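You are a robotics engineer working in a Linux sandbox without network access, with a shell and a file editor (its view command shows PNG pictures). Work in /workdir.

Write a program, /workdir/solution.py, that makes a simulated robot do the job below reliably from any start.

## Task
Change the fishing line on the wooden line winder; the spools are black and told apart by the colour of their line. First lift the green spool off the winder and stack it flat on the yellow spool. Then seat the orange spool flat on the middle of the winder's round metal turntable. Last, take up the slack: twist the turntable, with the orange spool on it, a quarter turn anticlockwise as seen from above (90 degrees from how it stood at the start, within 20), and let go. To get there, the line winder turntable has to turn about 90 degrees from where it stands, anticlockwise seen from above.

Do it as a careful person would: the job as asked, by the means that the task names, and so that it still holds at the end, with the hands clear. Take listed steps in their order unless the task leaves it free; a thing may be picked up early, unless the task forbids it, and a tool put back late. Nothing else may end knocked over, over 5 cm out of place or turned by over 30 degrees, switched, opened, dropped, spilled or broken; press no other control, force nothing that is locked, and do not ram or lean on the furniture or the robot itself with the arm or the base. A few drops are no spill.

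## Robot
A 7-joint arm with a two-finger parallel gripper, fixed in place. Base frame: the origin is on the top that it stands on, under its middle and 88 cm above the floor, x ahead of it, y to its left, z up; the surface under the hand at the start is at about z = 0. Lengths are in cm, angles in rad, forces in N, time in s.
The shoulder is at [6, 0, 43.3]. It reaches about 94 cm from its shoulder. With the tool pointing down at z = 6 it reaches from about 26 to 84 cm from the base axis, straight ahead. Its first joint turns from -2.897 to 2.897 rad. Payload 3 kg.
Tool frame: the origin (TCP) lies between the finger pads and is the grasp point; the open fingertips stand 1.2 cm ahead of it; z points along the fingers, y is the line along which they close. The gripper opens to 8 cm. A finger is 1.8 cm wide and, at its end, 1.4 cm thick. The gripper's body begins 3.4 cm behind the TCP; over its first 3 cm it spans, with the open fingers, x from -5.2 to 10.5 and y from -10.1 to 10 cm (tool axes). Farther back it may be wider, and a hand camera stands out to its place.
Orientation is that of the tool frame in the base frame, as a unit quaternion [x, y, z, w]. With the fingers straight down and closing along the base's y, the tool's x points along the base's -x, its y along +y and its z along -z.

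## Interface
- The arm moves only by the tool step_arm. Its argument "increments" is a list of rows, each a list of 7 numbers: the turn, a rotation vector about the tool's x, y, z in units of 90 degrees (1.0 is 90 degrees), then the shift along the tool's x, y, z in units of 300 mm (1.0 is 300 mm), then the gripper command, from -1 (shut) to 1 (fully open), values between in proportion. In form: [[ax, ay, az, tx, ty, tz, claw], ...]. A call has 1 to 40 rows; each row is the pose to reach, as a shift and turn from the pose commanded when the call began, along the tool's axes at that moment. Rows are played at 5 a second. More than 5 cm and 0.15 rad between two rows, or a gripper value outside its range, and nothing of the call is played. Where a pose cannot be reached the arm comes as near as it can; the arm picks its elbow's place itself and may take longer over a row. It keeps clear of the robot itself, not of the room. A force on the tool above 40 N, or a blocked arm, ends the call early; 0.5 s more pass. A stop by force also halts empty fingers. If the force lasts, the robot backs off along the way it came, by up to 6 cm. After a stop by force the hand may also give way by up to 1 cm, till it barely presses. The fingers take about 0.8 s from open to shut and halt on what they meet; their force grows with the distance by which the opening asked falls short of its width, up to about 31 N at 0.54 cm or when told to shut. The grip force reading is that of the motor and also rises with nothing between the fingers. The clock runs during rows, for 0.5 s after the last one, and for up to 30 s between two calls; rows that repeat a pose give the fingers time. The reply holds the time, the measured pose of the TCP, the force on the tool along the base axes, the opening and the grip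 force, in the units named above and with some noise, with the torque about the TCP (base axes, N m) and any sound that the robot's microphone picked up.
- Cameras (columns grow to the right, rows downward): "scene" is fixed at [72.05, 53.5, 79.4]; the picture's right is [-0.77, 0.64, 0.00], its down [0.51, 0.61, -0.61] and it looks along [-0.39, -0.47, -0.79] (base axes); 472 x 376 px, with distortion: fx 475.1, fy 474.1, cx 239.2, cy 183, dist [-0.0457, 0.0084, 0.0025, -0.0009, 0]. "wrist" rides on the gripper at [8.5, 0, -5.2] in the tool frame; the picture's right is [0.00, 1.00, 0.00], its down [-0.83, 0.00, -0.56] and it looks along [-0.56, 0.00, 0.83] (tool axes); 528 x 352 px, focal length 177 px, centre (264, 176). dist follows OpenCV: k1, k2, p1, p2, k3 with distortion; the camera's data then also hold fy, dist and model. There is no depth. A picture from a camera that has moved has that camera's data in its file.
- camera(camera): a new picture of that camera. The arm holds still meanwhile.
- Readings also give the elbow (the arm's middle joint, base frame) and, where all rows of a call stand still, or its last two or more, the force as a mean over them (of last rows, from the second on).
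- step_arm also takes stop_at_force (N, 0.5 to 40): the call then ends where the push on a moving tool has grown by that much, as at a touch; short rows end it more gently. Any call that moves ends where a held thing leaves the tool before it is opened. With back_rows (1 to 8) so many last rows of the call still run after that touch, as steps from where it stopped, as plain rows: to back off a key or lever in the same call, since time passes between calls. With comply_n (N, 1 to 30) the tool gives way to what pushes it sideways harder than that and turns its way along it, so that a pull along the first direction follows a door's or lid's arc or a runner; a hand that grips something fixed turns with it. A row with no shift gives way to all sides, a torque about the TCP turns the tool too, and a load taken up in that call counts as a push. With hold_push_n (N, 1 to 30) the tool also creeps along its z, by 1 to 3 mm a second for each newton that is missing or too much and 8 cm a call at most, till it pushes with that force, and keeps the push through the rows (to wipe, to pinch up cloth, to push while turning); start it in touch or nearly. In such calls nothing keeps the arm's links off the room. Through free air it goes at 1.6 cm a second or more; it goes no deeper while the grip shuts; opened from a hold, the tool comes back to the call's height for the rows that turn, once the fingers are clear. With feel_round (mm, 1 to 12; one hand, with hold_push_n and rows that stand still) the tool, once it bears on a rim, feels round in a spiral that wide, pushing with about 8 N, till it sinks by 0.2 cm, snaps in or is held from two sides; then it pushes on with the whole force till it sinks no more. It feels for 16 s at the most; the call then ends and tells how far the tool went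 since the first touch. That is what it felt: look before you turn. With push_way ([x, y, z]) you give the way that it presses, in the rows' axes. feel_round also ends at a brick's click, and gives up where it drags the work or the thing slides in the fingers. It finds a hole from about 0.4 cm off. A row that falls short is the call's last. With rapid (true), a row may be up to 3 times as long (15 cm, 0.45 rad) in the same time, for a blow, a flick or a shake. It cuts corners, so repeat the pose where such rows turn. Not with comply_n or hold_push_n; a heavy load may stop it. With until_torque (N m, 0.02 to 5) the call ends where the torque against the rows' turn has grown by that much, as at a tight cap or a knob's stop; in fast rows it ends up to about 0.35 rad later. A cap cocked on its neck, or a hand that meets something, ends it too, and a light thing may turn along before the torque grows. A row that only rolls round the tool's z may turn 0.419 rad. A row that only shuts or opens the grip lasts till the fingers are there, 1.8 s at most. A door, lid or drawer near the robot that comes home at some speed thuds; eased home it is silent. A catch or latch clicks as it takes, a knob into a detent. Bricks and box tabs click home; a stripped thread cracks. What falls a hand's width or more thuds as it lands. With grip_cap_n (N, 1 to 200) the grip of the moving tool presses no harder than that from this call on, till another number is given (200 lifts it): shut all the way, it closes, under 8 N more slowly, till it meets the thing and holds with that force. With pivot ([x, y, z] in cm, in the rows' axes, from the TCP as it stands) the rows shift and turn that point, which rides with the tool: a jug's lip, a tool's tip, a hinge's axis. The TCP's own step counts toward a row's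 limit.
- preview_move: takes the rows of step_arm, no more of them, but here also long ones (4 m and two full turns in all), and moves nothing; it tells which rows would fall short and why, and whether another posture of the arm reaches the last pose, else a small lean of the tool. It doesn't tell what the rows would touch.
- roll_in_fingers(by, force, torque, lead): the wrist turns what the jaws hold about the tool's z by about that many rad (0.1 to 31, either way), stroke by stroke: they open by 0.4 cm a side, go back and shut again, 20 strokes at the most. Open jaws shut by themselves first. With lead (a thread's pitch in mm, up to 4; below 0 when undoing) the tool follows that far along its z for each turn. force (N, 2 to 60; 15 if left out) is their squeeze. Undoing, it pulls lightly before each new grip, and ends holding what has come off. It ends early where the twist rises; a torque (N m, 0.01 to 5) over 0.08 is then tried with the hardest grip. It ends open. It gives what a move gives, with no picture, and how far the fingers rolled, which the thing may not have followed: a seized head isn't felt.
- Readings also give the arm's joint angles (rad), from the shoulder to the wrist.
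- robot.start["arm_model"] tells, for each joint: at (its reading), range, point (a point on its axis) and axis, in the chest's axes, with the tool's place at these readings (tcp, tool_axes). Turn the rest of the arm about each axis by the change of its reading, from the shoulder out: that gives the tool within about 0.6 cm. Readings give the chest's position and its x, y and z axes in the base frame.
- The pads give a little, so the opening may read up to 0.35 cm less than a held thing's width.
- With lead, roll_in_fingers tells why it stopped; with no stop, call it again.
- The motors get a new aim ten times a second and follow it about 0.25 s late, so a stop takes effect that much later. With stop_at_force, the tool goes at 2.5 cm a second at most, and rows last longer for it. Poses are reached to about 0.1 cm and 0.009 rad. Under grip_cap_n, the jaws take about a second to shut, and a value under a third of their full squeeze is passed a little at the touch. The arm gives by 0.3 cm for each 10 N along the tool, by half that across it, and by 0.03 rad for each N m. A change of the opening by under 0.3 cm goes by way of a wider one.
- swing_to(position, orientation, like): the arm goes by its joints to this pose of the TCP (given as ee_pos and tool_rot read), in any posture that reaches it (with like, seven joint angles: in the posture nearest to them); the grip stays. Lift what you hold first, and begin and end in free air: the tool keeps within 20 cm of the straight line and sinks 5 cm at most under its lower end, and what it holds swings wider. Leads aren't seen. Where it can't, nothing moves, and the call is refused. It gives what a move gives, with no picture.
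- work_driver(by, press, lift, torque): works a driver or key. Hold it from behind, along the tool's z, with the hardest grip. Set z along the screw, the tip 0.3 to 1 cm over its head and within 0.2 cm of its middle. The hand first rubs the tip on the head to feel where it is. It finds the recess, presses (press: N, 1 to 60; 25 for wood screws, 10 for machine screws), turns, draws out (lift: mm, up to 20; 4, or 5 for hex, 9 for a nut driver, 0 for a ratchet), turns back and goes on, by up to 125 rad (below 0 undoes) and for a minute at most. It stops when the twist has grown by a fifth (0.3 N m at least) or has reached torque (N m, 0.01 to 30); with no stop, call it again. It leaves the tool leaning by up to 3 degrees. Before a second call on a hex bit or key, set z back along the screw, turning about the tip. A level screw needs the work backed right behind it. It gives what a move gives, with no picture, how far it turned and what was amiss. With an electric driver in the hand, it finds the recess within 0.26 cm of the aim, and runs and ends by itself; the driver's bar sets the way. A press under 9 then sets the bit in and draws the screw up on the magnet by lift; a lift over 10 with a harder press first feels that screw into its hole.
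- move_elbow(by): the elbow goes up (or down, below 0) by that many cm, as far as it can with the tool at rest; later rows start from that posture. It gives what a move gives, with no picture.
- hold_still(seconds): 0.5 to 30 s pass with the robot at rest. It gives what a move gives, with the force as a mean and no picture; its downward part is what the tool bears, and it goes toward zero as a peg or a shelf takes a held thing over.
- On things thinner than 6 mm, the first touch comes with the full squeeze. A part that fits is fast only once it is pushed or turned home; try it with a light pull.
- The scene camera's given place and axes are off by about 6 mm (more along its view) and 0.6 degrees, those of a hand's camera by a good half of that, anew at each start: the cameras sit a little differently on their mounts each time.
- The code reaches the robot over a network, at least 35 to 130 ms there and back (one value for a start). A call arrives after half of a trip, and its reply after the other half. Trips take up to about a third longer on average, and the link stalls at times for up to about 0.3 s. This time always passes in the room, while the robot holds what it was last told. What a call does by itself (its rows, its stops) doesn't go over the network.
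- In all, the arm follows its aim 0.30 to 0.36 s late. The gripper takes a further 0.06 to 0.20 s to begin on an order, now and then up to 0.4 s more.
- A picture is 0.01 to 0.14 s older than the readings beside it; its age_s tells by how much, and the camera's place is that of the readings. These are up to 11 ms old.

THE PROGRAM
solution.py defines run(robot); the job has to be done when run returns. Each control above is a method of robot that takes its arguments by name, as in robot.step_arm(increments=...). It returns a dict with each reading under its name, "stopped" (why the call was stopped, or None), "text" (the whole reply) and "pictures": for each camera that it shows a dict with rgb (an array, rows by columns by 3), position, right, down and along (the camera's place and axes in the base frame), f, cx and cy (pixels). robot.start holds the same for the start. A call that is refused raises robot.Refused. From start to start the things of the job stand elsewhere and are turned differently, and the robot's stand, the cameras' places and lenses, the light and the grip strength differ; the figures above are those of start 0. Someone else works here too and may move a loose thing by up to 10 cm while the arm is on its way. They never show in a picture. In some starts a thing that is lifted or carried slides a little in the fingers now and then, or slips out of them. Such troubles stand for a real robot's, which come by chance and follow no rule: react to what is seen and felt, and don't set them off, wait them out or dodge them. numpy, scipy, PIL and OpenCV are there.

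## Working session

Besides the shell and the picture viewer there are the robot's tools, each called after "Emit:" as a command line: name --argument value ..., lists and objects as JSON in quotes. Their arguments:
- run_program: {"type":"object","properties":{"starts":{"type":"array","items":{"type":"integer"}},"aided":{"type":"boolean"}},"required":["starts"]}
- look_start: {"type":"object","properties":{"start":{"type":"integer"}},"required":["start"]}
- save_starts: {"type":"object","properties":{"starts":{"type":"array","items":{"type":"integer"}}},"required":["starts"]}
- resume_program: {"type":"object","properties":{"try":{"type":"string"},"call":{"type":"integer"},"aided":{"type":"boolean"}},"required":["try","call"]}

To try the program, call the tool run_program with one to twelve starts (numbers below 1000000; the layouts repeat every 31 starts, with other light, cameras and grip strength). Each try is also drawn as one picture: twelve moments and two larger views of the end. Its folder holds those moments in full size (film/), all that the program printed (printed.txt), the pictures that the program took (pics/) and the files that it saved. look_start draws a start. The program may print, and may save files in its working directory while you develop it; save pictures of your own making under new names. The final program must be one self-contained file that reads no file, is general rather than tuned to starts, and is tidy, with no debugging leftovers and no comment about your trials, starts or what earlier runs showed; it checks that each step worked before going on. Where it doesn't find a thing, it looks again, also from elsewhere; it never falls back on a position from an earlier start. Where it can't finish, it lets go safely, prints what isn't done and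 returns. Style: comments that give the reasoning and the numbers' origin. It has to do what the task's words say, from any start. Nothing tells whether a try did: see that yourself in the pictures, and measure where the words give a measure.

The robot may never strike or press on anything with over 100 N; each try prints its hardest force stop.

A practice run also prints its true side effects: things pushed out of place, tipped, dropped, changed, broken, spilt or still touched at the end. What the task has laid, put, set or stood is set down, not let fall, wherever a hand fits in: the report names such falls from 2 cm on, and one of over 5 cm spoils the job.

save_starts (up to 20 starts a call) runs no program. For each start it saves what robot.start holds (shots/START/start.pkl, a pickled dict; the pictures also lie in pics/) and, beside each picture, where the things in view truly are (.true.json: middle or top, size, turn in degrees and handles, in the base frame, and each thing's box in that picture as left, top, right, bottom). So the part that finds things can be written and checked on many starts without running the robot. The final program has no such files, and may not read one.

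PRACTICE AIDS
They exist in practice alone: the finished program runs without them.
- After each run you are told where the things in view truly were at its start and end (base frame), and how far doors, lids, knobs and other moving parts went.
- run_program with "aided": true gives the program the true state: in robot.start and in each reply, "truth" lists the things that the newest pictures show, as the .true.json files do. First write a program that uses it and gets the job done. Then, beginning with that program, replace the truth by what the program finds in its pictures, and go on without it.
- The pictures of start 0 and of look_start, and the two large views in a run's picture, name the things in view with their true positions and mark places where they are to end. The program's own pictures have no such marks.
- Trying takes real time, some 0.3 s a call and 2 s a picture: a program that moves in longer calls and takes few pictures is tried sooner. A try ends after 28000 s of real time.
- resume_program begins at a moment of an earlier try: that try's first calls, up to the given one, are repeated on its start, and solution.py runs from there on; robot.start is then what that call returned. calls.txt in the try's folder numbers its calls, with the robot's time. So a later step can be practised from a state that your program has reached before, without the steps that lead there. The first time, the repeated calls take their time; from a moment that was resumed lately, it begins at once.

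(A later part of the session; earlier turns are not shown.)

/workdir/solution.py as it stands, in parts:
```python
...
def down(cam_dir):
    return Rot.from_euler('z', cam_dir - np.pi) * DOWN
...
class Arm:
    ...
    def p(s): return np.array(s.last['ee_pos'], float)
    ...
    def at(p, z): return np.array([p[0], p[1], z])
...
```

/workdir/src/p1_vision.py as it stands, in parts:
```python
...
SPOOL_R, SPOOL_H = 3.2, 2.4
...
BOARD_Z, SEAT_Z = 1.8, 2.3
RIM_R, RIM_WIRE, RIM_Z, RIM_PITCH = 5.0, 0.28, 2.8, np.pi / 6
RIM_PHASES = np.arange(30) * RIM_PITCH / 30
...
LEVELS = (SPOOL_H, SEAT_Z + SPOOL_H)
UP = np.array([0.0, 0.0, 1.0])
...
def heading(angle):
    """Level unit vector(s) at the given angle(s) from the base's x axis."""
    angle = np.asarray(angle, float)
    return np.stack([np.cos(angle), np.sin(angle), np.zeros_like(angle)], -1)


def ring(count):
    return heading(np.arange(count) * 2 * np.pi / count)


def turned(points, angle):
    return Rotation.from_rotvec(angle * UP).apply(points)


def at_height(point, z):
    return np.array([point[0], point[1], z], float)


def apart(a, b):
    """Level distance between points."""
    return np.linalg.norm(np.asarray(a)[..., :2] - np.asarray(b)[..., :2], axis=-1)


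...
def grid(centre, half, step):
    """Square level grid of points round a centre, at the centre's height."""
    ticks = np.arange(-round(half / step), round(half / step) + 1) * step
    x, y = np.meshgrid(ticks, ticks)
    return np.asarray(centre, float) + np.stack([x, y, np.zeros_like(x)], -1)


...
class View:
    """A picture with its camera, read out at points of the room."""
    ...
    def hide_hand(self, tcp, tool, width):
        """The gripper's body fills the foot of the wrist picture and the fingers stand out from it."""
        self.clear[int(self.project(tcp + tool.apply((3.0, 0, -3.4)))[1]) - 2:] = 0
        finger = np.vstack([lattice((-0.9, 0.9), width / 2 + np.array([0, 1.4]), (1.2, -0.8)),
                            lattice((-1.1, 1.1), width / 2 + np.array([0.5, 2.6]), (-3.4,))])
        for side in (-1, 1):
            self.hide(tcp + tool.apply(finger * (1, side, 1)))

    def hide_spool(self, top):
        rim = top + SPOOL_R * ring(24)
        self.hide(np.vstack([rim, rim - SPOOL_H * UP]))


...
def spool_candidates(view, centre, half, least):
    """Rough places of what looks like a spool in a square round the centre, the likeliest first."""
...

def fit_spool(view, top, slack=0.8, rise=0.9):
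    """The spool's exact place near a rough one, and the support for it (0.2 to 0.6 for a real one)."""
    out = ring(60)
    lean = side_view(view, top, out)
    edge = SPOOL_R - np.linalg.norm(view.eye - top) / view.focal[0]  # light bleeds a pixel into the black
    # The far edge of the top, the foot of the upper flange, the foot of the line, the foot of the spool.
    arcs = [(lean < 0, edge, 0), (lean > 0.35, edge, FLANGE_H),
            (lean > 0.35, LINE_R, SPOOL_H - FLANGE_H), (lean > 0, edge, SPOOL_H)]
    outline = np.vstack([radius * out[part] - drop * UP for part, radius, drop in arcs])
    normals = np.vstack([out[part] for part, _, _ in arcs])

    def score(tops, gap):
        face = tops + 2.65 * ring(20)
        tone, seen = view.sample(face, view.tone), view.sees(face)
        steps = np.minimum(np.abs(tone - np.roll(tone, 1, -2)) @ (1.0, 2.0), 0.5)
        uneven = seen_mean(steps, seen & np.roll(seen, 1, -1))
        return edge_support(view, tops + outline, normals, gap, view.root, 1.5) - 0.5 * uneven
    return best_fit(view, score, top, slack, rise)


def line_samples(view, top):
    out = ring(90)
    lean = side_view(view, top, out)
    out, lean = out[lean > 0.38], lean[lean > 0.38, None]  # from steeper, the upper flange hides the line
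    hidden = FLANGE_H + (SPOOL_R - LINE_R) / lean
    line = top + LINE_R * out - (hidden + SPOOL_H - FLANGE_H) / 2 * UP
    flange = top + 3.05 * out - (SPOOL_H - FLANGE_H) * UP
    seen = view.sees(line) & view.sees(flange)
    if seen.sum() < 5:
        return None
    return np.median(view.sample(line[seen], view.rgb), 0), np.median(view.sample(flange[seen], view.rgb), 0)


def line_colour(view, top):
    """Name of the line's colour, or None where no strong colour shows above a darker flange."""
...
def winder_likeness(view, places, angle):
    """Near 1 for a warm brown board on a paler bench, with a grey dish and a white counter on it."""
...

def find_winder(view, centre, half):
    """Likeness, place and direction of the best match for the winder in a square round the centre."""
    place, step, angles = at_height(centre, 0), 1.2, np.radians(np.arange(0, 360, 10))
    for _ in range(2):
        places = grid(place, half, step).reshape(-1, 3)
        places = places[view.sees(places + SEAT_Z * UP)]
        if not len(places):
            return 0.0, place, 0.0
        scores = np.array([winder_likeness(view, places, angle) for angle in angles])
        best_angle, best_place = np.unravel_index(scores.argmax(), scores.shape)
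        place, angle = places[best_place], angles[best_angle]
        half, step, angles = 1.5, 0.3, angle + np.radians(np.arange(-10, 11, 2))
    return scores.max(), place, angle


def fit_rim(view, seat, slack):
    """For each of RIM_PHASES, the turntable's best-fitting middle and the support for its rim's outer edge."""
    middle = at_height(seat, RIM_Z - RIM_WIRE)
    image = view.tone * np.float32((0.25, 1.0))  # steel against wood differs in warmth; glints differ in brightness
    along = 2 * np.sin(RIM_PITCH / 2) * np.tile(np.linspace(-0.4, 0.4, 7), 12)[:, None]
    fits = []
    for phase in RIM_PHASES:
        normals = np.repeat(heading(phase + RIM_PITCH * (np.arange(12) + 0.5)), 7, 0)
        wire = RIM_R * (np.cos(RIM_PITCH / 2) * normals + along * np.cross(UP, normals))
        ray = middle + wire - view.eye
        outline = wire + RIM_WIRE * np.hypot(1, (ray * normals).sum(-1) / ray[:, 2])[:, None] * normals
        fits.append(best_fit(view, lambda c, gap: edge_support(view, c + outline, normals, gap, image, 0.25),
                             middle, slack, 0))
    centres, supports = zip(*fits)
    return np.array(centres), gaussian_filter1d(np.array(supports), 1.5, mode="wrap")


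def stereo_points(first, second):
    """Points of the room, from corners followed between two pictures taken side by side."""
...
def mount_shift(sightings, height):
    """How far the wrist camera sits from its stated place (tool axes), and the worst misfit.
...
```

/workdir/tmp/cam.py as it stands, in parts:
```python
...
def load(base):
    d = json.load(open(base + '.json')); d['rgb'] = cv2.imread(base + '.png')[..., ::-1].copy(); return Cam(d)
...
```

```bash
cd /workdir; python - <<'E'
s=open('src/p1_vision.py').read()
a=s.index('def find_winder'); b=s.index('def fit_rim')
s=s[:a]+'''def find_winder(views, centre, half):
    """Place and direction of the winder that suit all views best, and its likeness in the best of them."""
    place, step, angles = at_height(centre, 0), 1.2, np.radians(np.arange(0, 360, 10))
    for _ in range(2):
        places = grid(place, half, step).reshape(-1, 3)
        scores = np.array([[winder_likeness(view, places, angle) for angle in angles] for view in views])
        total = (np.maximum(scores, 0) ** 2).sum(0)  # a view that doesn't show it has no say
        best_angle, best_place = np.unravel_index(total.argmax(), total.shape)
        place, angle = places[best_place], angles[best_angle]
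        half, step, angles = 1.8, 0.3, angle + np.radians(np.arange(-10, 11, 2))
    return place, angle, scores[:, best_angle, best_place].max()


'''+s[b:]
s=s.replace('''def line_samples''','''def locate_spool(view, guess, slack):
    """Fits a spool. Its size tells its distance to 5 %, so a known level within that is taken as its height."""
    top, support = fit_spool(view, guess, slack, 0.9)
    level = min(LEVELS, key=lambda z: abs(z - top[2]))
    if abs(level - top[2]) > 0.05 * np.linalg.norm(view.eye - top):
        return top, support
    ray = (view.eye - top) / (view.eye - top)[2]
    return fit_spool(view, top + (level - top[2]) * ray, 0.4, 0)[0], support


def line_samples''').replace('def fit_spool(view, top, slack=0.8, rise=0.9)','def fit_spool(view, top, slack, rise)')
open('src/p1_vision.py','w').write(s)
E
cat > src/p2_arm.py <<'E'


# ------------------------------------------------------------------------------------ moving
# The fingers always point down, so a pose is (x, y, z, side); side is the direction in which the
# wrist camera stands out from the hand.

SHOULDER = np.array([6.0, 0.0])
# Sides that the last joint allows, counted from the direction shoulder to hand.
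SIDES = np.radians(np.arange(90, 331, 10))
OPEN, SHUT = 1.0, -1.0

# The pads take a spool this far below its top; on the turntable that leaves the fingertips
# (1.2 below the TCP) 0.35 above the rim.
GRIP_DEPTH = 0.35
# A carried spool clears the rim and a spool on the bench even when it has slid to the fingertips,
# and has less than 5 cm to fall if it slips out.
CARRY_Z = 6.6
# For a close look: fingertips 2 cm above a stack, and set back so that the line shows under the flange.
HOVER_Z, HOVER_BACK = 8.0, 2.0
# Fingertips above a drinks can (11.5) and above the winder's reel (20).
OVER_CANS_Z, OVER_REEL_Z = 15.0, 24.0
# A gap this wide between the hand and a thing needs no more care.
WIDE_GAP = 3.5


class Slipped(Exception):
    """The spool has left the fingers."""


class Blocked(Exception):
    """A move could not be made as planned; another way may do."""


class Stuck(Exception):
    """The job cannot go on."""


def pose(point, z, side):
    return np.array([point[0], point[1], z, side], float)


def azimuth(point):
    return np.arctan2(point[1] - SHOULDER[1], point[0] - SHOULDER[0])


def in_the_open(at, z):
    """The pose at height z, and far enough from the shoulder for the hand to turn freely."""
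    return pose(np.r_[SHOULDER, 0] + max(apart(at, SHOULDER), 36) * heading(azimuth(at)), z, at[3])


def steps(start, waypoints, step, turn):
    """Poses along straight legs through the waypoints, at most step cm and turn rad apart."""
    poses = [start]
    for goal in waypoints:
        change = goal - poses[-1]
        count = int(max(1, np.ceil(np.linalg.norm(change[:3]) / step), np.ceil(abs(change[3]) / turn)))
        poses += list(poses[-1] + change * np.arange(1, count + 1)[:, None] / count)
    return np.array(poses[1:])


def outline(xs, ys, top):
    """Points 1.5 cm apart round a rectangle, as obstacles that reach from the bench up to top."""
    corners = [pose((xs[i], ys[j]), top, 0) for i, j in ((0, 0), (1, 0), (1, 1), (0, 1))]
    return steps(corners[-1], corners, 1.5, 1)[:, :3]


def crowding(obstacles, poses, holding):
    """For each pose, 0 where the hand has wide gaps all round and 1 or more where a part of it touches."""
    # Each part's back, front and half width in tool axes, and its underside above the TCP:
    # fingertips, fingers, body, camera, and a spool that has slid down a little.
    jaw = SPOOL_R if holding else 4.0
    parts = [(-1, 1, jaw + 1.5, -1.2), (-1.2, 1.2, jaw + 2.7, 1.0), (-5.2, 3.5, 10.1, 3.4), (0, 10.8, 3, 3.4)]
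    if holding:
        parts.append((-SPOOL_R, SPOOL_R, SPOOL_R, GRIP_DEPTH - SPOOL_H - 0.5))
    obstacles = obstacles[cKDTree(poses[:, :2]).query(obstacles[:, :2])[0] < 16]
    dx, dy = obstacles[:, 0] - poses[:, :1], obstacles[:, 1] - poses[:, 1:2]
    cos, sin = np.cos(poses[:, 3:]), np.sin(poses[:, 3:])
    x, y = dx * cos + dy * sin, np.abs(dy * cos - dx * sin)
    total = 0
    for back, front, half, underside in parts:
        beside = np.hypot(x - np.clip(x, back, front), np.maximum(y - half, 0))
        above = 2.5 * (poses[:, 2:3] + underside - obstacles[:, 2])  # heights are known better than places
        total = total + (1 - np.maximum(beside, above).min(1, initial=WIDE_GAP) / WIDE_GAP) ** 3
    return total


class Arm:
    def __init__(self, robot):
        self.robot = robot
        self.grip = OPEN
        self.camera_shift = np.zeros(3)
        self.read(robot.start)

    def read(self, reply):
        tcp = np.array(reply["ee_pos"], float)
        self.tool = Rotation.from_quat(reply["tool_rot"])
        self.width = reply["gripper_width"]
        x, y, _ = self.tool.apply((1, 0, 0))
        self.pose = np.r_[tcp, azimuth(tcp) + (np.arctan2(y, x) - azimuth(tcp)) % (2 * np.pi)]

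    def rows(self, poses):
        tools = Rotation.from_rotvec((poses[:, 3:] - np.pi) * UP) * Rotation.from_quat((0, 1, 0, 0))
        turns = (self.tool.inv() * tools).as_rotvec() / (np.pi / 2)
        shifts = self.tool.inv().apply(poses[:, :3] - self.pose[:3]) / 30
        return np.c_[turns, shifts, np.full(len(poses), self.grip)].tolist()

    def reaches(self, waypoints):
        rows = self.rows(steps(self.pose, waypoints, 15, 1.0))
        return len(rows) <= 40 and "every row is in reach" in self.robot.preview_move(increments=rows)["text"]

    def move(self, waypoints, step=3.0, turn=0.13, **options):
        """Goes through the waypoints. True where the touch asked for by stop_at_force ended the move."""
        poses = steps(self.pose, [*waypoints, waypoints[-1]], step, turn)
        holding = self.grip == SHUT and self.holds_spool()
        for first in range(0, len(poses), 40):
            reply = self.robot.step_arm(increments=self.rows(poses[first:first + 40]), **options)
            self.read(reply)
            if holding and self.width < SPOOL_R:
                raise Slipped
            if reply["stopped"] and "as much as was asked" in reply["stopped"]:
                return True
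            if reply["stopped"]:
                raise Blocked(reply["stopped"])
        if np.linalg.norm((self.pose - poses[-1]) * (1, 1, 1, 10)) > 1.5:
            raise Blocked("the arm fell short of its aim")
        return False

    def to_height(self, z, **options):
        return self.move([pose(self.pose, z, self.pose[3])], **options)

    def set_grip(self, grip):
        self.grip = grip
        self.read(self.robot.step_arm(increments=[[0, 0, 0, 0, 0, 0, grip]] * 3))

    def holds_spool(self):
        """The opening reads up to 0.35 cm less than what the pads hold."""
        return -0.7 < self.width - 2 * SPOOL_R < 0.4

    def view(self):
        view = View(self.robot.camera(camera="wrist")["pictures"]["wrist"], self.tool.apply(self.camera_shift))
        view.hide_hand(self.pose[:3], self.tool, self.width)
        return view
E
cat > src/p3_job.py <<'E'


# ----------------------------------------------------------------------------------- the job

# Support (see fit_spool) needed to believe a spool where it was last seen, and anywhere else.
CONFIRMS, DISCOVERS = 0.15, 0.28
# A spool counts as centred within this; that near the middle it can only lie flat.
CENTRED = 0.5
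QUARTER_TURN, TURN_TOLERANCE = np.pi / 2, np.radians(10)  # half of what the task allows


def hover(top, side):
    return pose(top + HOVER_BACK * heading(side), HOVER_Z, side)


def way_down(top, side):
    """From the close look to fingertips just above the spool, then straight down round it."""
    return [hover(top, side), pose(top, top[2] + 2.0, side), pose(top, top[2] - GRIP_DEPTH, side)]


class LineChange:
    def __init__(self, robot):
        self.robot = robot
        self.arm = Arm(robot)
        self.spools = {}      # colour -> place where it was last seen
        self.hints = []       # places of spools whose colour didn't show
        self.held = None      # colour of the spool in the fingers
        self.bumps = []       # poses that the hand was aiming for when it met something
        self.fixed = outline((-22.5, 14.5), (-13.5, 20.5), 10.0)  # the plate that the arm stands on
        self.seat = None      # middle of the turntable's dish
        self.along = None     # direction from there to the reel
        self.rim_phase = None
        self.turn = 0.0       # how far the turntable has turned

    # Finding things

    def scene_hints(self, picture):
        """The three likeliest spools in a scene picture; good to about 2 cm, so only places to look at."""
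        view, hints = View(picture), []
        for top in spool_candidates(view, SHOULDER, 80, 0.5):
            if all(apart(top, other) > 2 * SPOOL_R for other in hints):
                hints.append(top)
        return hints[:3]

    def survey(self):
        """Looks all round from above the spools, for the winder and for what stands in the hand's way."""
        arm = self.arm
        scene = self.robot.start["pictures"]["scene"]
        self.hints = self.scene_hints(scene)
        eye, along = np.array(scene["position"]), np.array(scene["along"])
        places = ([np.mean(self.hints, 0)] if self.hints else []) + self.hints + [eye - along * eye[2] / along[2]]
        for place in places:
            height = max(arm.pose[2], OVER_REEL_Z)
            stand = in_the_open(pose(place, height, arm.pose[3]), height)
            arm.move([pose(arm.pose, height, arm.pose[3]), stand])
            views, points = [], []
            for side in azimuth(stand) + np.radians((110, 180, 250, 320)):
                arm.move([pose(stand, OVER_REEL_Z, side)])
                views.append(arm.view())
                self.recognise(views[-1])
                arm.move([pose(stand[:3] + 3.0 * heading(side + np.pi / 2), OVER_REEL_Z, side)])
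                points.append(stereo_points(views[-1], arm.view()))
            place, self.along, likeness = find_winder(views, stand, 40)
            if likeness > 0.6:  # the winder gives 0.7 to 1
                self.seat = at_height(place, SEAT_Z)
                return self.map_obstacles(np.vstack(points))
        raise Stuck("the winder was not found")

    def map_obstacles(self, points):
        # Board, counter, and reel with its crank; then the wall and the cabinet behind the winder,
        # which are too plain for stereo.
        winder = np.vstack([outline((-6.3, 31), (-5.5, 5.5), BOARD_Z), outline((7.3, 13.5), (-3.3, 1.4), 6.0),
                            outline((14, 25), (-11.5, 4), 20.0), outline((-40, 40), (14, 15), 60.0),
                            outline((38, 60), (-14, 14), 30.0)])
        origin = at_height(self.seat, 0)
        # Of the stereo points, those well above a spool, off the winder and not alone are tall things.
        local = turned(points - origin, -self.along)
        on_winder = (np.abs(local[:, 0] - 12) < 20) & (np.abs(local[:, 1]) < 7)
        tall = points[(points[:, 2] > 4.5) & (points[:, 2] < OVER_REEL_Z) & ~on_winder]
        tall = tall[cKDTree(tall).query_ball_point(tall, 2.0, return_length=True) >= 4]
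        tall[:, 2] = np.maximum(tall[:, 2], 12.0)  # the top may not have shown; a can is 11.5 high
        self.fixed = np.vstack([self.fixed, origin + turned(winder, self.along), np.unique(np.round(tall), axis=0)])

    def recognise(self, view, guesses=None):
        """Notes the spools that a wrist view shows, and returns their colours."""
        if guesses is None:
            guesses = [top for colour, top in self.spools.items() if colour != self.held]
            guesses += spool_candidates(view, self.arm.pose, 30, 0.25)[:10]
        best = {}
        for guess in guesses:
            top, support = locate_spool(view, guess, 1.2)
            colour = line_colour(view, top)
            known = colour in self.spools and apart(top, self.spools[colour]) < 2.5
            if colour is None:
                if support > DISCOVERS and all(apart(top, hint) > SPOOL_R for hint in self.hints):
                    self.hints.insert(0, top)
            elif colour != self.held and support > max(CONFIRMS if known else DISCOVERS, best.get(colour, (0,))[0]):
                best[colour] = support, top
        self.spools.update({colour: top for colour, (_, top) in best.items()})
        return set(best)

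    def look(self):
        """Takes a wrist picture and notes the spools in it: held, lying about, or under another."""
        view = self.view = self.arm.view()
        if self.held:
            gripped = self.arm.pose[:3] + GRIP_DEPTH * UP
            top, support = fit_spool(view, gripped - 0.3 * UP, 1.2, 0.9)
            self.spools[self.held] = top if support > CONFIRMS else gripped
            view.hide_spool(self.spools[self.held])
        seen = self.recognise(view)
        for top in [self.spools[colour] for colour in seen]:
            if top[2] > 1.5 * SPOOL_H and apart(top, self.seat) > RIM_R:
                view.hide_spool(top)
                seen |= self.recognise(view, [at_height(top, SPOOL_H)])
        return seen

    def search(self, colour):
        """Looks for a spool at the places hinted at, then in widening rings round where it was."""
        last = self.spools.pop(colour, self.seat + 22 * heading(self.along - np.pi / 2))
        self.hints = self.scene_hints(self.robot.camera(camera="scene")["pictures"]["scene"]) + self.hints
        rings, tried = [last, *(last + 10 * ring(6)), *(last + 22 * ring(10))], []
        for _ in range(24):
            taken = tried + [top for other, top in self.spools.items() if other != self.held]
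            hints = [hint for hint in self.hints if all(apart(hint, other) > 4 for other in taken)]
            if not hints and not rings:
                break
            tried.append(hints[0] if hints else rings.pop(0))
            if self.visit(tried[-1]) and colour in self.look():
                return
        raise Stuck(f"the {colour} spool was not found")

    def visit(self, place):
        """Brings a place into view from the side, if the hand can stand there freely."""
        def standpoint(side):
            if self.held:  # beside the place, so that the held spool doesn't hide it
                return [pose(place + 7 * heading(side + np.pi / 2), CARRY_Z, side)]
            return [pose(place + 5 * heading(side), OVER_CANS_Z, side)]
        x, y, _ = turned(place - self.seat, -self.along)
        if y > 8 or x > 36 or not 20 < apart(place, (0, 0)) < 80:  # behind the winder, or out of reach
            return False
        try:
            self.travel(standpoint(self.best_side(place, standpoint, 0.3))[0])
        except Blocked:
            return False
        return True

    def approach(self, colour, twist=0.0):
        """Hovers by a spool till a look finds it at rest where the look before did; returns its place.

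        The side is chosen so that the hand can go down, and then turn by twist.
        """
        for _ in range(10):
            if colour not in self.spools:
                self.search(colour)
            top = self.spools[colour]

            def grasp(side):
                poses = way_down(top, side)
                return [*poses, *steps(poses[-1], [poses[-1] + (0, 0, 0, twist)], 1, 0.3)]
            self.travel(hover(top, self.best_side(top, grasp)))
            if colour not in self.look():
                self.search(colour)
            elif np.linalg.norm(self.spools[colour] - top) < 0.3:
                return self.spools[colour]
        raise Blocked(f"the {colour} spool could not be seen at rest")

    # Getting about

    def obstacles(self, goal):
        """All that is in the way but the spools at the goal. A carried spool is kept from over the others."""
        margin = (3.0 if self.held else 0.0) * UP
        return np.vstack([self.fixed] + [top + margin + SPOOL_R * ring(12) for colour, top in self.spools.items()
                                         if colour != self.held and apart(top, goal) > 4])

    def best_side(self, place, poses_at, limit=np.inf):
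        """The side whose poses are in reach and have most room; the least turning decides between equals."""
        now, obstacles, options = self.arm.pose, self.obstacles(place), []
        for side in [now[3], *(azimuth(place) + SIDES)]:
            poses = np.array(poses_at(side))
            turns = poses[:, 3] - azimuth(place)
            crowded = crowding(obstacles, poses, self.held).max()
            bumped = sum(np.linalg.norm((poses - bump) * (1, 1, 1, 5), axis=1).min() < 2.5 for bump in self.bumps)
            if SIDES[0] - 0.1 < turns.min() and turns.max() < SIDES[-1] + 0.1 and crowded < limit:
                options.append((20 * crowded + 10 * bumped + abs(side - now[3]), side, list(poses)))
        for _, side, poses in sorted(options, key=lambda option: option[0]):
            detour = [in_the_open(now, now[2]), in_the_open(poses[0], poses[0][2])]
            if self.arm.reaches(poses) or self.arm.reaches(detour + poses):
                return side
        raise Blocked("no side of the place is in reach")

    def travel(self, goal):
        """Takes the best of the straight way, the ways over the top and the ways round by one corner."""
        start, obstacles = self.arm.pose, self.obstacles(goal)
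        middle = (start + goal) / 2
        routes = [[goal]]
        for z in (CARRY_Z,) if self.held else (middle[2], OVER_CANS_Z, OVER_REEL_Z):
            routes.append([pose(start, z, start[3]), pose(goal, z, goal[3]), goal])
            routes.append([in_the_open(start, z), in_the_open(goal, z), goal])
        if np.linalg.norm((goal - start) * (1, 1, 1, 10)) > 3:
            routes += [[pose(corner, middle[2], side), goal] for corner in grid(middle[:3], 18, 6).reshape(-1, 3)
                       for side in (start[3], middle[3], goal[3]) if apart(corner, SHOULDER) > 30]
        unavoidable = crowding(obstacles, np.array([start, goal]), self.held).max()
        options = []
        for route in routes:
            poses = steps(start, route, 2.0, 0.2)
            crowded = crowding(obstacles, poses, self.held)
            lengths = np.linalg.norm(np.diff(np.vstack([start, poses]), axis=0)[:, :2], axis=1)
            # Low down, an empty hand could meet something that the survey missed: that way counts double.
            low = (poses[:, 2] < OVER_CANS_Z - 0.5) & (self.held is None)
            if crowded.max() < max(0.6, unavoidable + 0.1):
                options.append((50 * crowded.sum() + lengths @ (1 + low) + len(poses), crowded.max(), route))
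        for _, crowded, route in sorted(options, key=lambda option: option[0])[:30]:
            if self.arm.reaches(route):
                step = 2.0 if self.held else 3.5
                return self.feel_along(route, step) if crowded > 0.3 else self.arm.move(route, step)
        raise Blocked("there is no clear way")

    def feel_along(self, waypoints, step):
        """A slow move through a tight place. At a touch it backs off and notes the aim as a bad one."""
        start = self.arm.pose
        if self.arm.move(waypoints, step, stop_at_force=5):
            self.bumps.append(waypoints[-1])
            planned = steps(start, waypoints, 0.5, 0.05)
            reached = np.linalg.norm((planned - self.arm.pose) * (1, 1, 1, 10), axis=1).argmin()
            self.arm.move([planned[max(reached - 5, 0)]], step)
            raise Blocked("the hand met something")

    # Handling

    def grasp(self, top):
        arm = self.arm
        self.feel_along(way_down(top, arm.pose[3])[1:], 1.0)
        arm.set_grip(SHUT)
        if not arm.holds_spool():
            self.let_go()
            raise Blocked("the fingers did not close on the spool")

    def let_go(self):
        """Opens and goes back up to the hover, the way the hand came down."""
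        arm = self.arm
        arm.set_grip(OPEN)
        self.held = None
        top = arm.pose[:3] + GRIP_DEPTH * UP
        arm.move([pose(top, min(top[2] + 2.0, HOVER_Z), arm.pose[3]), hover(top, arm.pose[3])], 1.5)

    def pick_up(self, colour, top):
        self.grasp(top)
        self.held = colour
        self.arm.to_height(CARRY_Z, step=1.0)

    def put_on(self, below):
        """Sets the held spool down on the middle of the spool of that colour, or of the turntable for None."""
        arm, offset = self.arm, np.zeros(3)
        if below and below not in self.spools:
            self.search(below)
        for _ in range(8):
            goal = self.spools[below] if below else self.seat
            rest_z = goal[2] + SPOOL_H - GRIP_DEPTH
            side = self.best_side(goal, lambda side: [pose(goal, CARRY_Z, side), pose(goal, rest_z, side)])
            self.travel(pose(goal - offset, CARRY_Z, side))
            seen = self.look()
            offset = self.spools[self.held] - arm.pose[:3]
            if below and below not in seen:
                self.search(below)
            elif apart(self.spools[self.held], self.spools[below] if below else self.seat) < 0.4:
                break
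        else:
            raise Blocked("the spool could not be brought over its place")
        aim = (self.spools[below] if below else self.seat) - offset
        arm.move([pose(aim, CARRY_Z, side)])
        # 0.2 cm a row is 1 cm/s, so that the arm's lag adds little to the 3 N of the touch.
        if not arm.move([pose(aim, rest_z - 0.8, side)], 0.2, stop_at_force=3):
            arm.to_height(CARRY_Z)
            raise Blocked("there was nothing under the spool")
        self.spools[self.held] = at_height(aim + offset, goal[2] + SPOOL_H)
        self.let_go()

    def rim(self, colour, slack=0.4):
        """fit_rim in the last view, without the spool on the turntable."""
        self.view.hide_spool(self.spools[colour])
        return fit_rim(self.view, self.seat, slack)

    # The steps. Each returns True once it has seen that it is done; otherwise it acts and is called again.

    def measure_turntable(self):
        """Looks at the green spool from three sides, to calibrate the camera and find the rim's middle and turn."""
        arm, looks = self.arm, []
        arm.camera_shift = np.zeros(3)
        if "green" not in self.spools:
            self.spools["green"] = self.seat + SPOOL_H * UP
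        top = self.approach("green")
        for side in self.along - np.radians((115, 70, 25)):  # the camera over the free bench
            self.travel(hover(top, azimuth(top) + (side - azimuth(top)) % (2 * np.pi)))
            view = arm.view()
            looks.append((view, arm.tool, fit_spool(view, top, 1.2, 1.2)[0]))
        shift, misfit = mount_shift([(tool, place) for _, tool, place in looks], LEVELS[1])
        if misfit > 0.3 or np.linalg.norm(shift) > 1.5:  # the spool was moved meanwhile, or a fit went wrong
            return False
        arm.camera_shift = shift
        top = self.spools["green"] = np.mean([place + tool.apply(shift) for _, tool, place in looks], 0)
        fits = []
        for view, tool, _ in looks:
            view.eye += tool.apply(shift)
            view.hide_spool(top)
            fits.append(fit_rim(view, top, 1.8))
        centres, supports = (np.array(part) for part in zip(*fits))
        best = supports.mean(0).argmax()
        if supports.mean(0)[best] < 0.2:
            return False
        self.seat, self.rim_phase = at_height(np.median(centres[:, best], 0), SEAT_Z), RIM_PHASES[best]
        for colour in ("yellow", "orange"):
            if colour not in self.spools:
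                self.search(colour)
        return True

    def stack_green(self):
        if not self.held:
            top = self.approach("green")
            yellow = self.spools.get("yellow")
            if yellow is not None and np.linalg.norm(top - SPOOL_H * UP - yellow) < CENTRED:
                return True
            self.pick_up("green", top)
        self.put_on("yellow")
        return False

    def seat_orange(self):
        if not self.held:
            top = self.approach("orange")
            if np.linalg.norm(top - SPOOL_H * UP - self.seat) < CENTRED:
                return True
            self.pick_up("orange", top)
        self.put_on(None)
        return False

    def twist(self):
        """The turntable is wider than the gripper opens, so it is turned by the spool, pressed down on it."""
        arm, before, wanted = self.arm, self.turn, QUARTER_TURN - self.turn
        if abs(wanted) < TURN_TOLERANCE:
            return True
        if not self.seat_orange():
            return False
        self.grasp(self.approach("orange", wanted))
        first_side, record = arm.pose[3], []
        try:
            # The rim looks the same every 30 degrees, so it is watched at least every 15.
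            for angle in np.linspace(0, wanted, int(np.ceil(abs(wanted) / 0.27)) + 1):
                if angle:
                    arm.move([pose(arm.pose, arm.pose[2], first_side + angle)], turn=0.06, hold_push_n=8)
                self.view = arm.view()
                record.append((arm.pose[3] - first_side, self.rim("orange")[1]))
                self.turn = self.turn_shown(before, record)
        finally:
            arm.to_height(arm.pose[2] + 0.3)  # the arm has given that much under the push
            self.let_go()
        self.view = arm.view()
        record.append((record[-1][0], self.rim("orange")[1]))
        self.turn = self.turn_shown(before, record)
        return False

    def turn_shown(self, before, record):
        """The turntable's turn that best explains the rim's looks, each noted as (hand's turn, supports).

        It may have begun a little off what was thought, and have followed the hand only in part.
        """
        begun, share = np.meshgrid(before + np.radians(np.arange(-14, 15)), np.linspace(0, 1.04, 53))
        support = np.mean([np.interp(self.rim_phase + begun + share * angle, RIM_PHASES, supports, period=RIM_PITCH)
                           for angle, supports in record], 0)
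        # Where the pictures leave it open, the plainest account wins: it followed the hand.
        best = (support - 0.02 * np.abs(1 - share) - 0.05 * np.abs(begun - before)).argmax()
        return (begun + share * record[-1][0]).flat[best]

    # The whole

    def persist(self, step):
        for _ in range(10):
            try:
                if step():
                    return
            except Slipped:
                if self.held:
                    self.spools[self.held] = at_height(self.arm.pose, SPOOL_H)
                self.let_go()
            except Blocked as reason:
                print(f"Trying again: {reason}.")
        raise Stuck("it did not work in ten tries")

    def leave(self):
        """Sets down whatever is still held, and takes the hand well clear."""
        if self.held:
            self.arm.to_height(SPOOL_H - GRIP_DEPTH - 0.4, step=0.2, stop_at_force=3)
            self.let_go()
        self.travel(in_the_open(self.arm.pose, max(self.arm.pose[2], OVER_REEL_Z)))


def run(robot):
    job = LineChange(robot)
    to_do = [("find the winder's turntable", job.measure_turntable),
             ("stack the green spool on the yellow one", job.stack_green),
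             ("seat the orange spool on the turntable", job.seat_orange),
             ("turn the turntable a quarter turn", job.twist),
             ("check the orange spool after the turn", job.seat_orange),
             ("check that the stack still stands", job.stack_green)]
    try:
        job.survey()
        while to_do:
            job.persist(to_do[0][1])
            to_do.pop(0)
        print(f"Done; the turntable has turned {np.degrees(job.turn):.0f} degrees.")
    except (Stuck, Blocked, robot.Refused) as reason:
        print(f"Stopped: {reason}. Not done: " + "; ".join(name for name, _ in to_do) + ".")
    try:
        job.leave()
    except (Slipped, Blocked, robot.Refused):
        job.arm.set_grip(OPEN)
        print("The hand could not be taken clear.")
E
cat > src/dev_tail.py <<'E'


# ---- development logging (not part of the final program)
import pickle as _pickle, time as _time, traceback as _tb
_LOG = []; _T = []
def _wrap(cls, name, show):
    f = getattr(cls, name)
    def g(self, *a, **k):
        try:
            r = f(self, *a, **k)
        except Exception as e:
            _T.append('%s %s raised %r' % (name, [np.round(x, 1).tolist() if isinstance(x, np.ndarray) else x for x in a if not callable(x)], e)); raise
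        s = show(self, r, *a, **k)
        if s: _T.append(name + ' ' + s)
        return r
    setattr(cls, name, g)
def _p(p): return '(%.1f %.1f %.1f %d)' % (p[0], p[1], p[2], np.degrees(p[3]))
class _Spy:
    def __init__(s, r): s.r = r; s.start = r.start; s.Refused = r.Refused; s.n = 0; s.pv = 0; s.job = None; s.reply = r.start
    def step_arm(s, **k): s.n += 1; s.reply = s.r.step_arm(**k); return s.reply
    def preview_move(s, **k): s.n += 1; s.pv += 1; r = s.r.preview_move(**k); s.text = r['text']; return r
    def camera(s, camera):
        s.n += 1; r = s.r.camera(camera=camera); j = s.job
        _LOG.append(dict(n=s.n, cam=camera, pic=r['pictures'][camera], truth=r.get('truth'), p=j.arm.pose[:3].copy(), side=j.arm.pose[3], q=j.arm.tool.as_quat(), w=j.arm.width,
                         held=j.held, shift=j.arm.camera_shift.copy(), spools=dict(j.spools), seat=j.seat, tag=_tb.extract_stack()[-3].name + '/' + _tb.extract_stack()[-5].name))
        return r
_init = LineChange.__init__
def _i(self, robot): _init(self, robot); robot.job = self
LineChange.__init__ = _i
def _err(job, c):
    tr = [np.array(t['centre']) + (0, 0, 1.2) for t in (_LOG[-1]['truth'] or []) if t['name'] == 'line spool']
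    if not tr: return ''
    return ' e' + str(np.round(job.spools[c] - min(tr, key=lambda t: np.linalg.norm(t - job.spools[c])), 2))
_wrap(Arm, 'move', lambda s, r, w, *a, **k: '#%d t%.0f %s -> %s w%.2f F%s %s' % (s.robot.n, s.robot.reply['time_s'], ' '.join(_p(x) for x in w), _p(s.pose), s.width, np.round(s.robot.reply['ft_force']).astype(int), ('TOUCH ' if r else '') + ' '.join(k)))
_wrap(Arm, 'reaches', lambda s, r, w: None if r else 'NO ' + _p(w[-1]) + ' ' + s.robot.text[:110].replace('\n', ' '))
_wrap(Arm, 'set_grip', lambda s, r, g: '%d w%.2f' % (g, s.width))
_wrap(LineChange, 'look', lambda s, r: '#%d ' % s.robot.n + ' '.join('%s%s%s' % (c, np.round(s.spools[c], 2), _err(s, c)) for c in sorted(r) + ([s.held] if s.held else [])))
_wrap(LineChange, 'survey', lambda s, r: 'seat %s along %.0f %s' % (np.round(s.seat, 1), np.degrees(s.along), {c: np.round(t, 1).tolist() for c, t in s.spools.items()}))
_wrap(LineChange, 'search', lambda s, r, c: c)
_wrap(LineChange, 'turn_shown', lambda s, r, b, rec: 'hand %.0f est %.0f peak %.0f contrast %.2f' % (np.degrees(rec[-1][0]), np.degrees(r), (np.degrees(RIM_PHASES[rec[-1][1].argmax()] - s.rim_phase - rec[-1][0] - b) + 15) % 30 - 15, np.ptp(rec[-1][1])))
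_wrap(LineChange, 'measure_turntable', lambda s, r: '%s seat %s phase %s shift %s' % (r, np.round(s.seat, 2), s.rim_phase and round(np.degrees(s.rim_phase)), np.round(s.arm.camera_shift, 2)))
for _n in ('stack_green', 'seat_orange', 'twist'): _wrap(LineChange, _n, lambda s, r: str(r))
_run = run
def run(robot):
    spy = _Spy(robot); t0 = _time.time()
    try:
        _run(spy)
    finally:
        open('trace.txt', 'w').write('\n'.join(_T) + '\n')
        _pickle.dump(dict(log=_LOG, fixed=spy.job.fixed), open('log.pkl', 'wb'))
        print('calls', spy.n, 'previews', spy.pv, 'pics', len(_LOG), 'sim %.0f' % spy.reply['time_s'], 'real %.0f' % (_time.time() - t0), 'slips', sum(t.startswith('move') and 'Slipped' in t for t in _T), 'searches', sum(t.startswith('search') for t in _T))
E
cat > build.sh <<'E'
#!/bin/bash
cd /workdir
cat src/p1_vision.py src/p2_arm.py src/p3_job.py > src/main.py
if [ "$1" = final ]; then cp src/main.py solution.py; else cat src/main.py src/dev_tail.py > solution.py; fi
python -c "import ast;ast.parse(open('solution.py').read())" && wc -l solution.py
E
chmod +x build.sh; ./build.sh; python -m pyflakes src/main.py 2>&1 | head
```

```text
926 solution.py
python3.13: No module named pyflakes
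```

Emit:
run_program --starts '[0]' --aided true

```text
start 0: the program ran to its end; ended at 156 s after 127 calls; force stops 0; side effects: none; picture: runs/009_start0/film.png
truly, at the start (base frame, cm): line spool middle [60.8, 9.9, 3.5], turned 135.0 degrees; line spool middle [27.8, 23.5, 1.2], turned 84.0 degrees; line spool middle [48.4, 30.5, 1.2], turned -154.0 degrees; line winder's spool seat top [60.8, 9.9, 2.3], turned -135.0 degrees; line winder turntable middle [60.8, 9.9, 2.1], turned to -0.0 degrees (shut 0.0, open 360.0); line winder crank middle [43.9, -0.1, 14.0], turned to -0.0 degrees (shut 0.0, open 360.0); lure drawer middle [20.3, -30.2, 23.4], slid to 0.0 (shut 0.0, open 17.0); spool drawer middle [20.3, -30.2, 14.2], slid to 0.0 (shut 0.0, open 17.0)
truly, at the end (base frame, cm): line spool middle [27.7, 23.6, 3.6], turned 113.0 degrees; line spool middle [27.8, 23.5, 1.2], turned 84.0 degrees; line spool middle [60.9, 10.0, 3.5], turned -2.0 degrees; line winder's spool seat top [60.8, 9.9, 2.3], turned -46.0 degrees; line winder turntable middle [60.8, 9.9, 2.1], turned to 88.7 degrees (shut 0.0, open 360.0); line winder crank middle [43.9, -0.1, 14.0], turned to -0.0 degrees (shut 0.0, open 360.0)
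truly, parts that move: line winder turntable turns from 0 (shut) to 360 (open) degrees: -0 at the start, -0.4 to 88.7 on the way, 88.7 at the end; line winder crank turns from 0 (shut) to 360 (open) degrees: -0 at the start, -0 to -0 on the way, -0 at the end; lure drawer slides from 0 (shut) to 170 (open) mm: 0 at the start, 0 to 0 on the way, 0 at the end; spool drawer slides from 0 (shut) to 170 (open) mm: 0 at the start, 0 to 0 on the way, 0 at the end
Done; the turntable has turned 88 degrees.
calls 127 previews 36 pics 37 sim 156 real 350 slips 0 searches 2
```

```bash
cd /workdir; cut -c1-230 runs/009_start0/trace.txt
```

```text
move #1 t4 (55.1 -10.0 26.2 180) (44.7 21.0 26.2 180) -> (44.9 20.9 26.4 180) w8.02 F[0 0 0] 
move #2 t6 (44.7 21.0 24.0 138) -> (44.5 21.1 23.9 138) w8.02 F[0 0 1] 
move #4 t8 (42.7 18.8 24.0 138) -> (42.6 18.7 24.0 138) w8.02 F[0 0 1] 
move #6 t11 (44.7 21.0 24.0 208) -> (44.7 21.0 23.9 208) w8.02 F[0 0 1] 
move #8 t13 (46.1 18.4 24.0 208) -> (46.0 18.4 24.0 208) w8.02 F[1 0 0] 
move #10 t16 (44.7 21.0 24.0 278) -> (44.8 21.0 24.0 279) w8.02 F[0 0 0] 
move #12 t17 (47.6 21.4 24.0 278) -> (47.6 21.4 24.0 278) w8.02 F[ 1  0 -1] 
move #14 t20 (44.7 21.0 24.0 348) -> (44.8 21.1 24.0 348) w8.02 F[0 0 0] 
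move #16 t22 (45.3 23.9 24.0 348) -> (45.4 23.9 24.0 348) w8.02 F[ 0 -1  0] 
survey seat [61.2  9.9  2.3] along 222 {'green': [60.3, 10.3, 4.7]}
move #20 t29 (58.7 16.1 16.0 304) (59.9 8.3 8.0 260) -> (59.9 8.3 7.8 260) w8.02 F[0 0 0] 
look #21 green[60.96 10.6   3.3 ] e[ 0.16  0.7  -1.4 ]
move #24 t31 (61.3 8.6 8.0 280) -> (61.3 8.6 8.2 281) w8.02 F[ 0  0 -1] 
look #25 green[60.69 10.58  3.3 ] e[-0.11  0.68 -1.4 ]
move #27 t38 (60.7 10.5 8.1 281) (60.1 12.5 8.0 107) -> (60.0 12.5 8.0 106) w8.02 F[1 0 0] 
move #30 t42 (60.0 12.5 15.0 106) (58.9 11.5 15.0 152) (58.9 11.5 8.0 152) -> (59.1 11.7 8.1 152) w8.02 F[0 0 0] 
move #33 t44 (58.9 10.9 8.1 174) (58.8 10.0 8.0 197) -> (58.6 9.8 7.9 196) w8.02 F[-1  0  0] 
move #38 t50 (58.2 21.7 11.5 196) (21.7 21.5 15.0 196) -> (21.9 21.6 14.9 196) w8.02 F[0 0 0] 
look #39 yellow[27.74 23.6   2.4 ] e[-0.06  0.1   0.  ]
search yellow
move #43 t54 (43.2 29.6 15.0 196) -> (43.2 29.5 15.2 196) w8.02 F[0 0 0] 
look #44 green[60.74  9.7   4.7 ] e[-0.06 -0.2  -0.  ] orange[48.39 30.55  2.4 ] e[-0.01  0.05  0.  ]
search orange
measure_turntable True seat [60.72  9.95  2.3 ] phase 14 shift [ 0.53  0.09 -1.24]
move #47 t58 (57.0 13.6 11.6 180) (58.7 9.7 8.0 180) -> (58.7 9.8 8.0 180) w8.02 F[0 0 0] 
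look #48 green[60.83 10.07  4.7 ] e[ 0.03  0.17 -0.  ]
move #51 t60 (58.8 10.1 8.0 180) -> (58.8 10.1 8.1 180) w8.02 F[0 0 0] 
look #52 green[60.87 10.02  4.7 ] e[ 0.07  0.12 -0.  ]
move #53 t63 (60.9 10.0 6.7 180) (60.9 10.0 4.3 180) -> (60.9 10.0 4.5 180) w8.02 F[ 0 -1  0] stop_at_force
set_grip -1 w6.19
move #55 t67 (60.9 10.0 6.6 180) -> (60.9 10.1 6.6 180) w6.19 F[ 0  0 -1] step
move #58 t83 (44.3 22.9 6.6 180) (27.7 23.6 6.6 157) -> (27.6 23.6 6.5 157) w6.18 F[-1  0  0] stop_at_force
look #59 yellow[27.77 23.58  2.4 ] e[-0.03  0.08  0.  ] green[27.71 23.69  6.68] e[ 0.11  0.09 -0.02]
move #60 t85 (27.7 23.5 6.6 157) -> (27.7 23.6 6.6 157) w6.18 F[-2  0 -1] 
move #61 t88 (27.7 23.5 3.7 157) -> (27.8 23.5 4.5 157) w6.18 F[-1  0  0] TOUCH stop_at_force
set_grip 1 w7.99
move #63 t91 (27.8 23.5 6.9 157) (25.9 24.3 8.0 157) -> (25.8 24.2 8.0 157) w7.99 F[ 0  1 -1] 
stack_green False
move #66 t92 (25.9 24.3 8.0 157) -> (26.0 24.5 8.0 157) w7.99 F[-1  0  0] 
look #67 green[27.85 23.6   4.7 ] e[ 0.15  0.   -0.1 ] yellow[27.83 23.65  2.4 ] e[0.03 0.15 0.  ]
stack_green True
move #70 t96 (26.0 24.5 15.0 157) (46.5 31.3 15.0 157) (46.5 31.3 8.0 157) -> (46.6 31.1 8.1 157) w7.99 F[ 1 -1  0] 
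look #71 orange[48.41 30.61  2.4 ] e[0.01 0.11 0.  ]
move #72 t100 (48.4 30.6 4.4 157) (48.4 30.6 2.0 157) -> (48.4 30.6 2.0 157) w7.99 F[0 1 0] stop_at_force
set_grip -1 w6.21
move #74 t104 (48.4 30.6 6.6 157) -> (48.2 30.7 6.5 157) w6.21 F[0 1 0] step
move #77 t108 (60.7 9.9 6.6 220) -> (60.7 9.9 6.7 219) w6.21 F[ 0  1 -2] 
look #78 orange[60.7  10.06  6.51] e[0.   0.16 0.01]
move #79 t110 (60.7 9.8 6.6 220) -> (60.7 9.8 6.5 220) w6.21 F[ 0  0 -1] 
move #80 t112 (60.7 9.8 3.5 220) -> (60.8 9.8 4.9 220) w6.21 F[0 0 0] TOUCH stop_at_force
set_grip 1 w7.99
move #82 t115 (60.8 9.8 7.2 220) (59.3 8.5 8.0 220) -> (59.3 8.4 8.0 220) w7.99 F[-1  0  0] 
seat_orange False
move #85 t118 (59.0 15.2 8.0 200) (58.7 9.9 8.0 180) -> (58.7 9.9 8.0 180) w7.99 F[1 1 0] 
look #86 orange[60.85  9.92  4.7 ] e[-0.05  0.12 -0.  ]
seat_orange True
move #89 t120 (58.9 9.9 8.0 180) -> (58.8 9.8 8.0 180) w7.99 F[0 0 0] 
look #90 orange[60.86  9.92  4.7 ] e[-0.04  0.12 -0.  ]
seat_orange True
move #93 t122 (58.9 10.3 8.0 170) -> (59.0 10.4 8.0 170) w7.99 F[0 0 0] 
look #94 orange[60.82  9.94  4.7 ] e[-0.08  0.14 -0.  ]
move #95 t125 (60.8 9.9 6.7 170) (60.8 9.9 4.3 170) -> (60.8 10.0 4.2 170) w7.99 F[ 0  1 -1] stop_at_force
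set_grip -1 w6.19
turn_shown hand 0 est 0 peak 0 contrast 0.05
move #98 t129 (60.8 10.0 4.3 185) -> (60.9 10.0 4.2 184) w6.19 F[-2 -1  8] turn hold_push_n
turn_shown hand 15 est 15 peak -2 contrast 0.07
move #100 t131 (60.9 10.0 4.2 200) -> (60.9 10.0 4.2 200) w6.19 F[2 2 8] turn hold_push_n
turn_shown hand 30 est 29 peak -1 contrast 0.05
move #102 t133 (60.9 10.0 4.2 215) -> (61.0 10.1 4.2 215) w6.19 F[-1  2  8] turn hold_push_n
turn_shown hand 45 est 43 peak -2 contrast 0.04
move #104 t135 (61.0 10.1 4.2 230) -> (61.0 10.0 4.2 230) w6.19 F[-1  0  8] turn hold_push_n
turn_shown hand 60 est 59 peak -1 contrast 0.07
move #106 t137 (61.0 10.0 4.2 245) -> (60.9 10.1 4.2 245) w6.19 F[-2  1  8] turn hold_push_n
turn_shown hand 76 est 74 peak -3 contrast 0.07
move #108 t139 (60.9 10.1 4.2 260) -> (60.9 10.0 4.2 260) w6.19 F[-2  1 10] turn hold_push_n
turn_shown hand 90 est 88 peak -3 contrast 0.06
move #110 t141 (60.9 10.0 4.5 260) -> (60.9 10.0 4.2 260) w6.19 F[0 0 3] 
set_grip 1 w7.96
move #112 t144 (60.9 9.9 6.5 260) (60.5 7.9 8.0 260) -> (60.5 7.9 8.0 260) w7.96 F[ 0  0 -1] 
turn_shown hand 90 est 88 peak -1 contrast 0.03
twist False
twist True
move #116 t145 (60.5 8.0 8.0 260) -> (60.4 8.0 8.0 260) w7.96 F[0 0 0] 
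look #117 orange[60.92 10.12  4.7 ] e[ 0.02  0.12 -0.  ]
seat_orange True
move #120 t151 (60.4 8.0 24.0 260) (28.1 21.6 24.0 277) (28.1 21.6 8.0 277) -> (28.2 21.7 8.1 277) w7.96 F[ 0  0 -1] 
look #121 green[27.6 23.8  4.7] e[-0.1  0.2 -0.1]
move #124 t153 (27.9 21.8 8.0 277) -> (27.8 21.8 8.0 277) w7.96 F[0 0 0] 
look #125 green[27.6  23.78  4.7 ] e[-0.1   0.18 -0.1 ]
stack_green True
move #127 t156 (31.5 25.5 24.0 277) -> (31.6 25.4 24.1 277) w7.96 F[0 0 0] 
```

View /workdir/runs/009_start0/film.png

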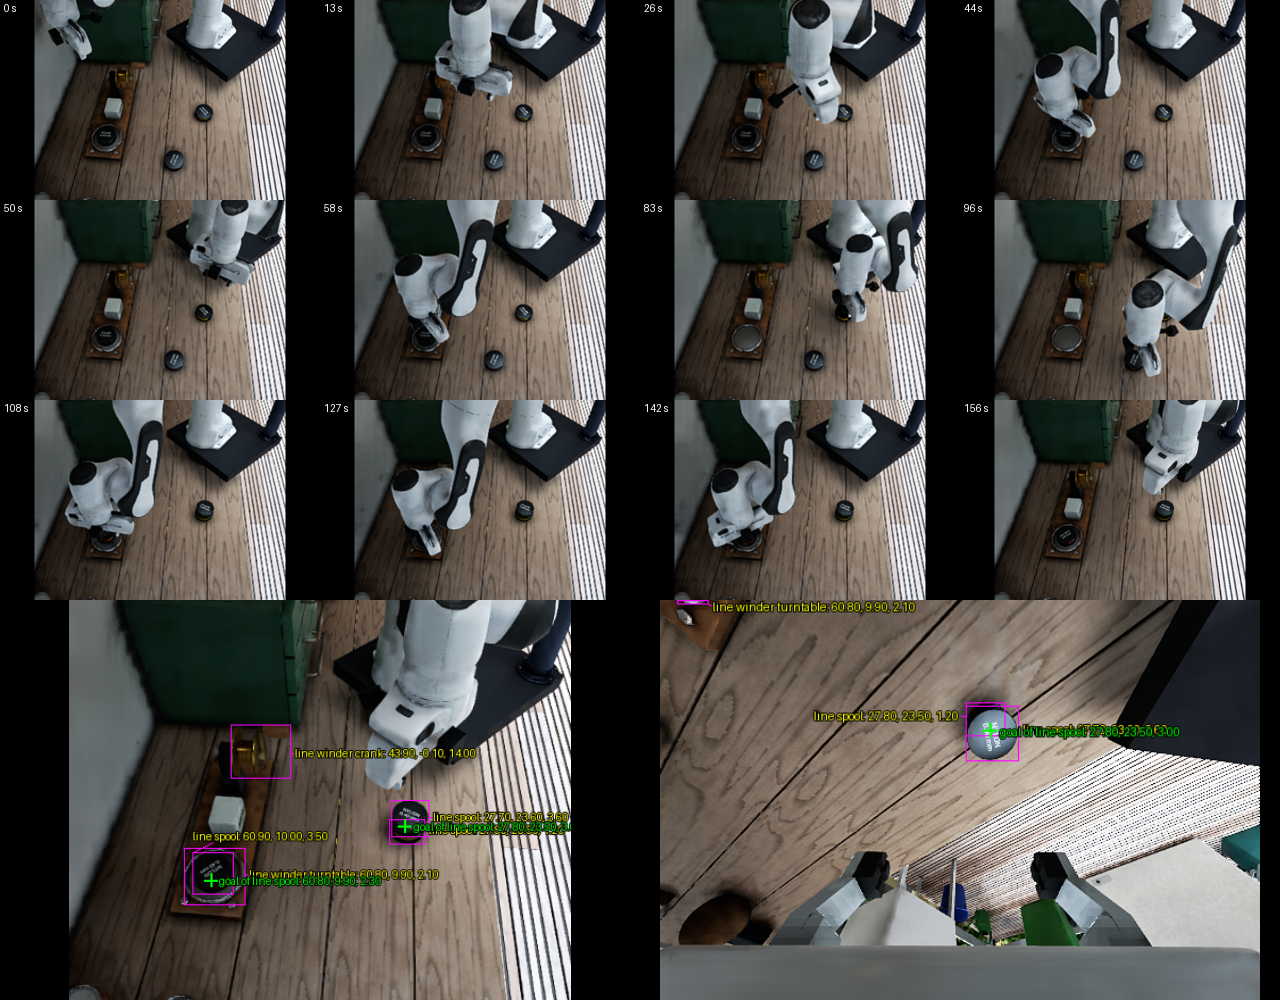

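```bash
cd /workdir; cat > tmp/map.py <<'E'
import sys,pickle,numpy as np,cv2
ims=[]
for d in sys.argv[1:]:
    L=pickle.load(open(d+'/log.pkl','rb')); im=np.full((500,500,3),255,np.uint8)
    c=np.mean([l['p'][:2] for l in L['log']],0); f=lambda p:(int(250+(p[0]-c[0])*4.5),int(250-(p[1]-c[1])*4.5))
    for p in L['fixed']: cv2.circle(im,f(p),1,(0,0,255) if p[2]>8 else (255,0,0),-1)
    for l in L['log'][:8]:
        for t in l['truth'] or []:
            if 'centre' in t and 'size' in t: cv2.circle(im,f(t['centre']),int(t['size'][0]*2.25),(0,0,0),1)
    for l in L['log']: cv2.line(im,f(l['p']),f(l['p'][:2]+2*np.array([np.cos(l['side']),np.sin(l['side'])])),(0,160,0))
    cv2.putText(im,d[5:],(5,15),0,.5,(0,0,0)); ims.append(im)
while len(ims)%4 and len(ims)>4: ims.append(ims[0]*0)
cv2.imwrite('tmp/m.png',np.vstack([np.hstack(ims[i:i+4]) for i in range(0,len(ims),4)]))
E
python tmp/map.py runs/009_start0
```

```text
(no output)
```

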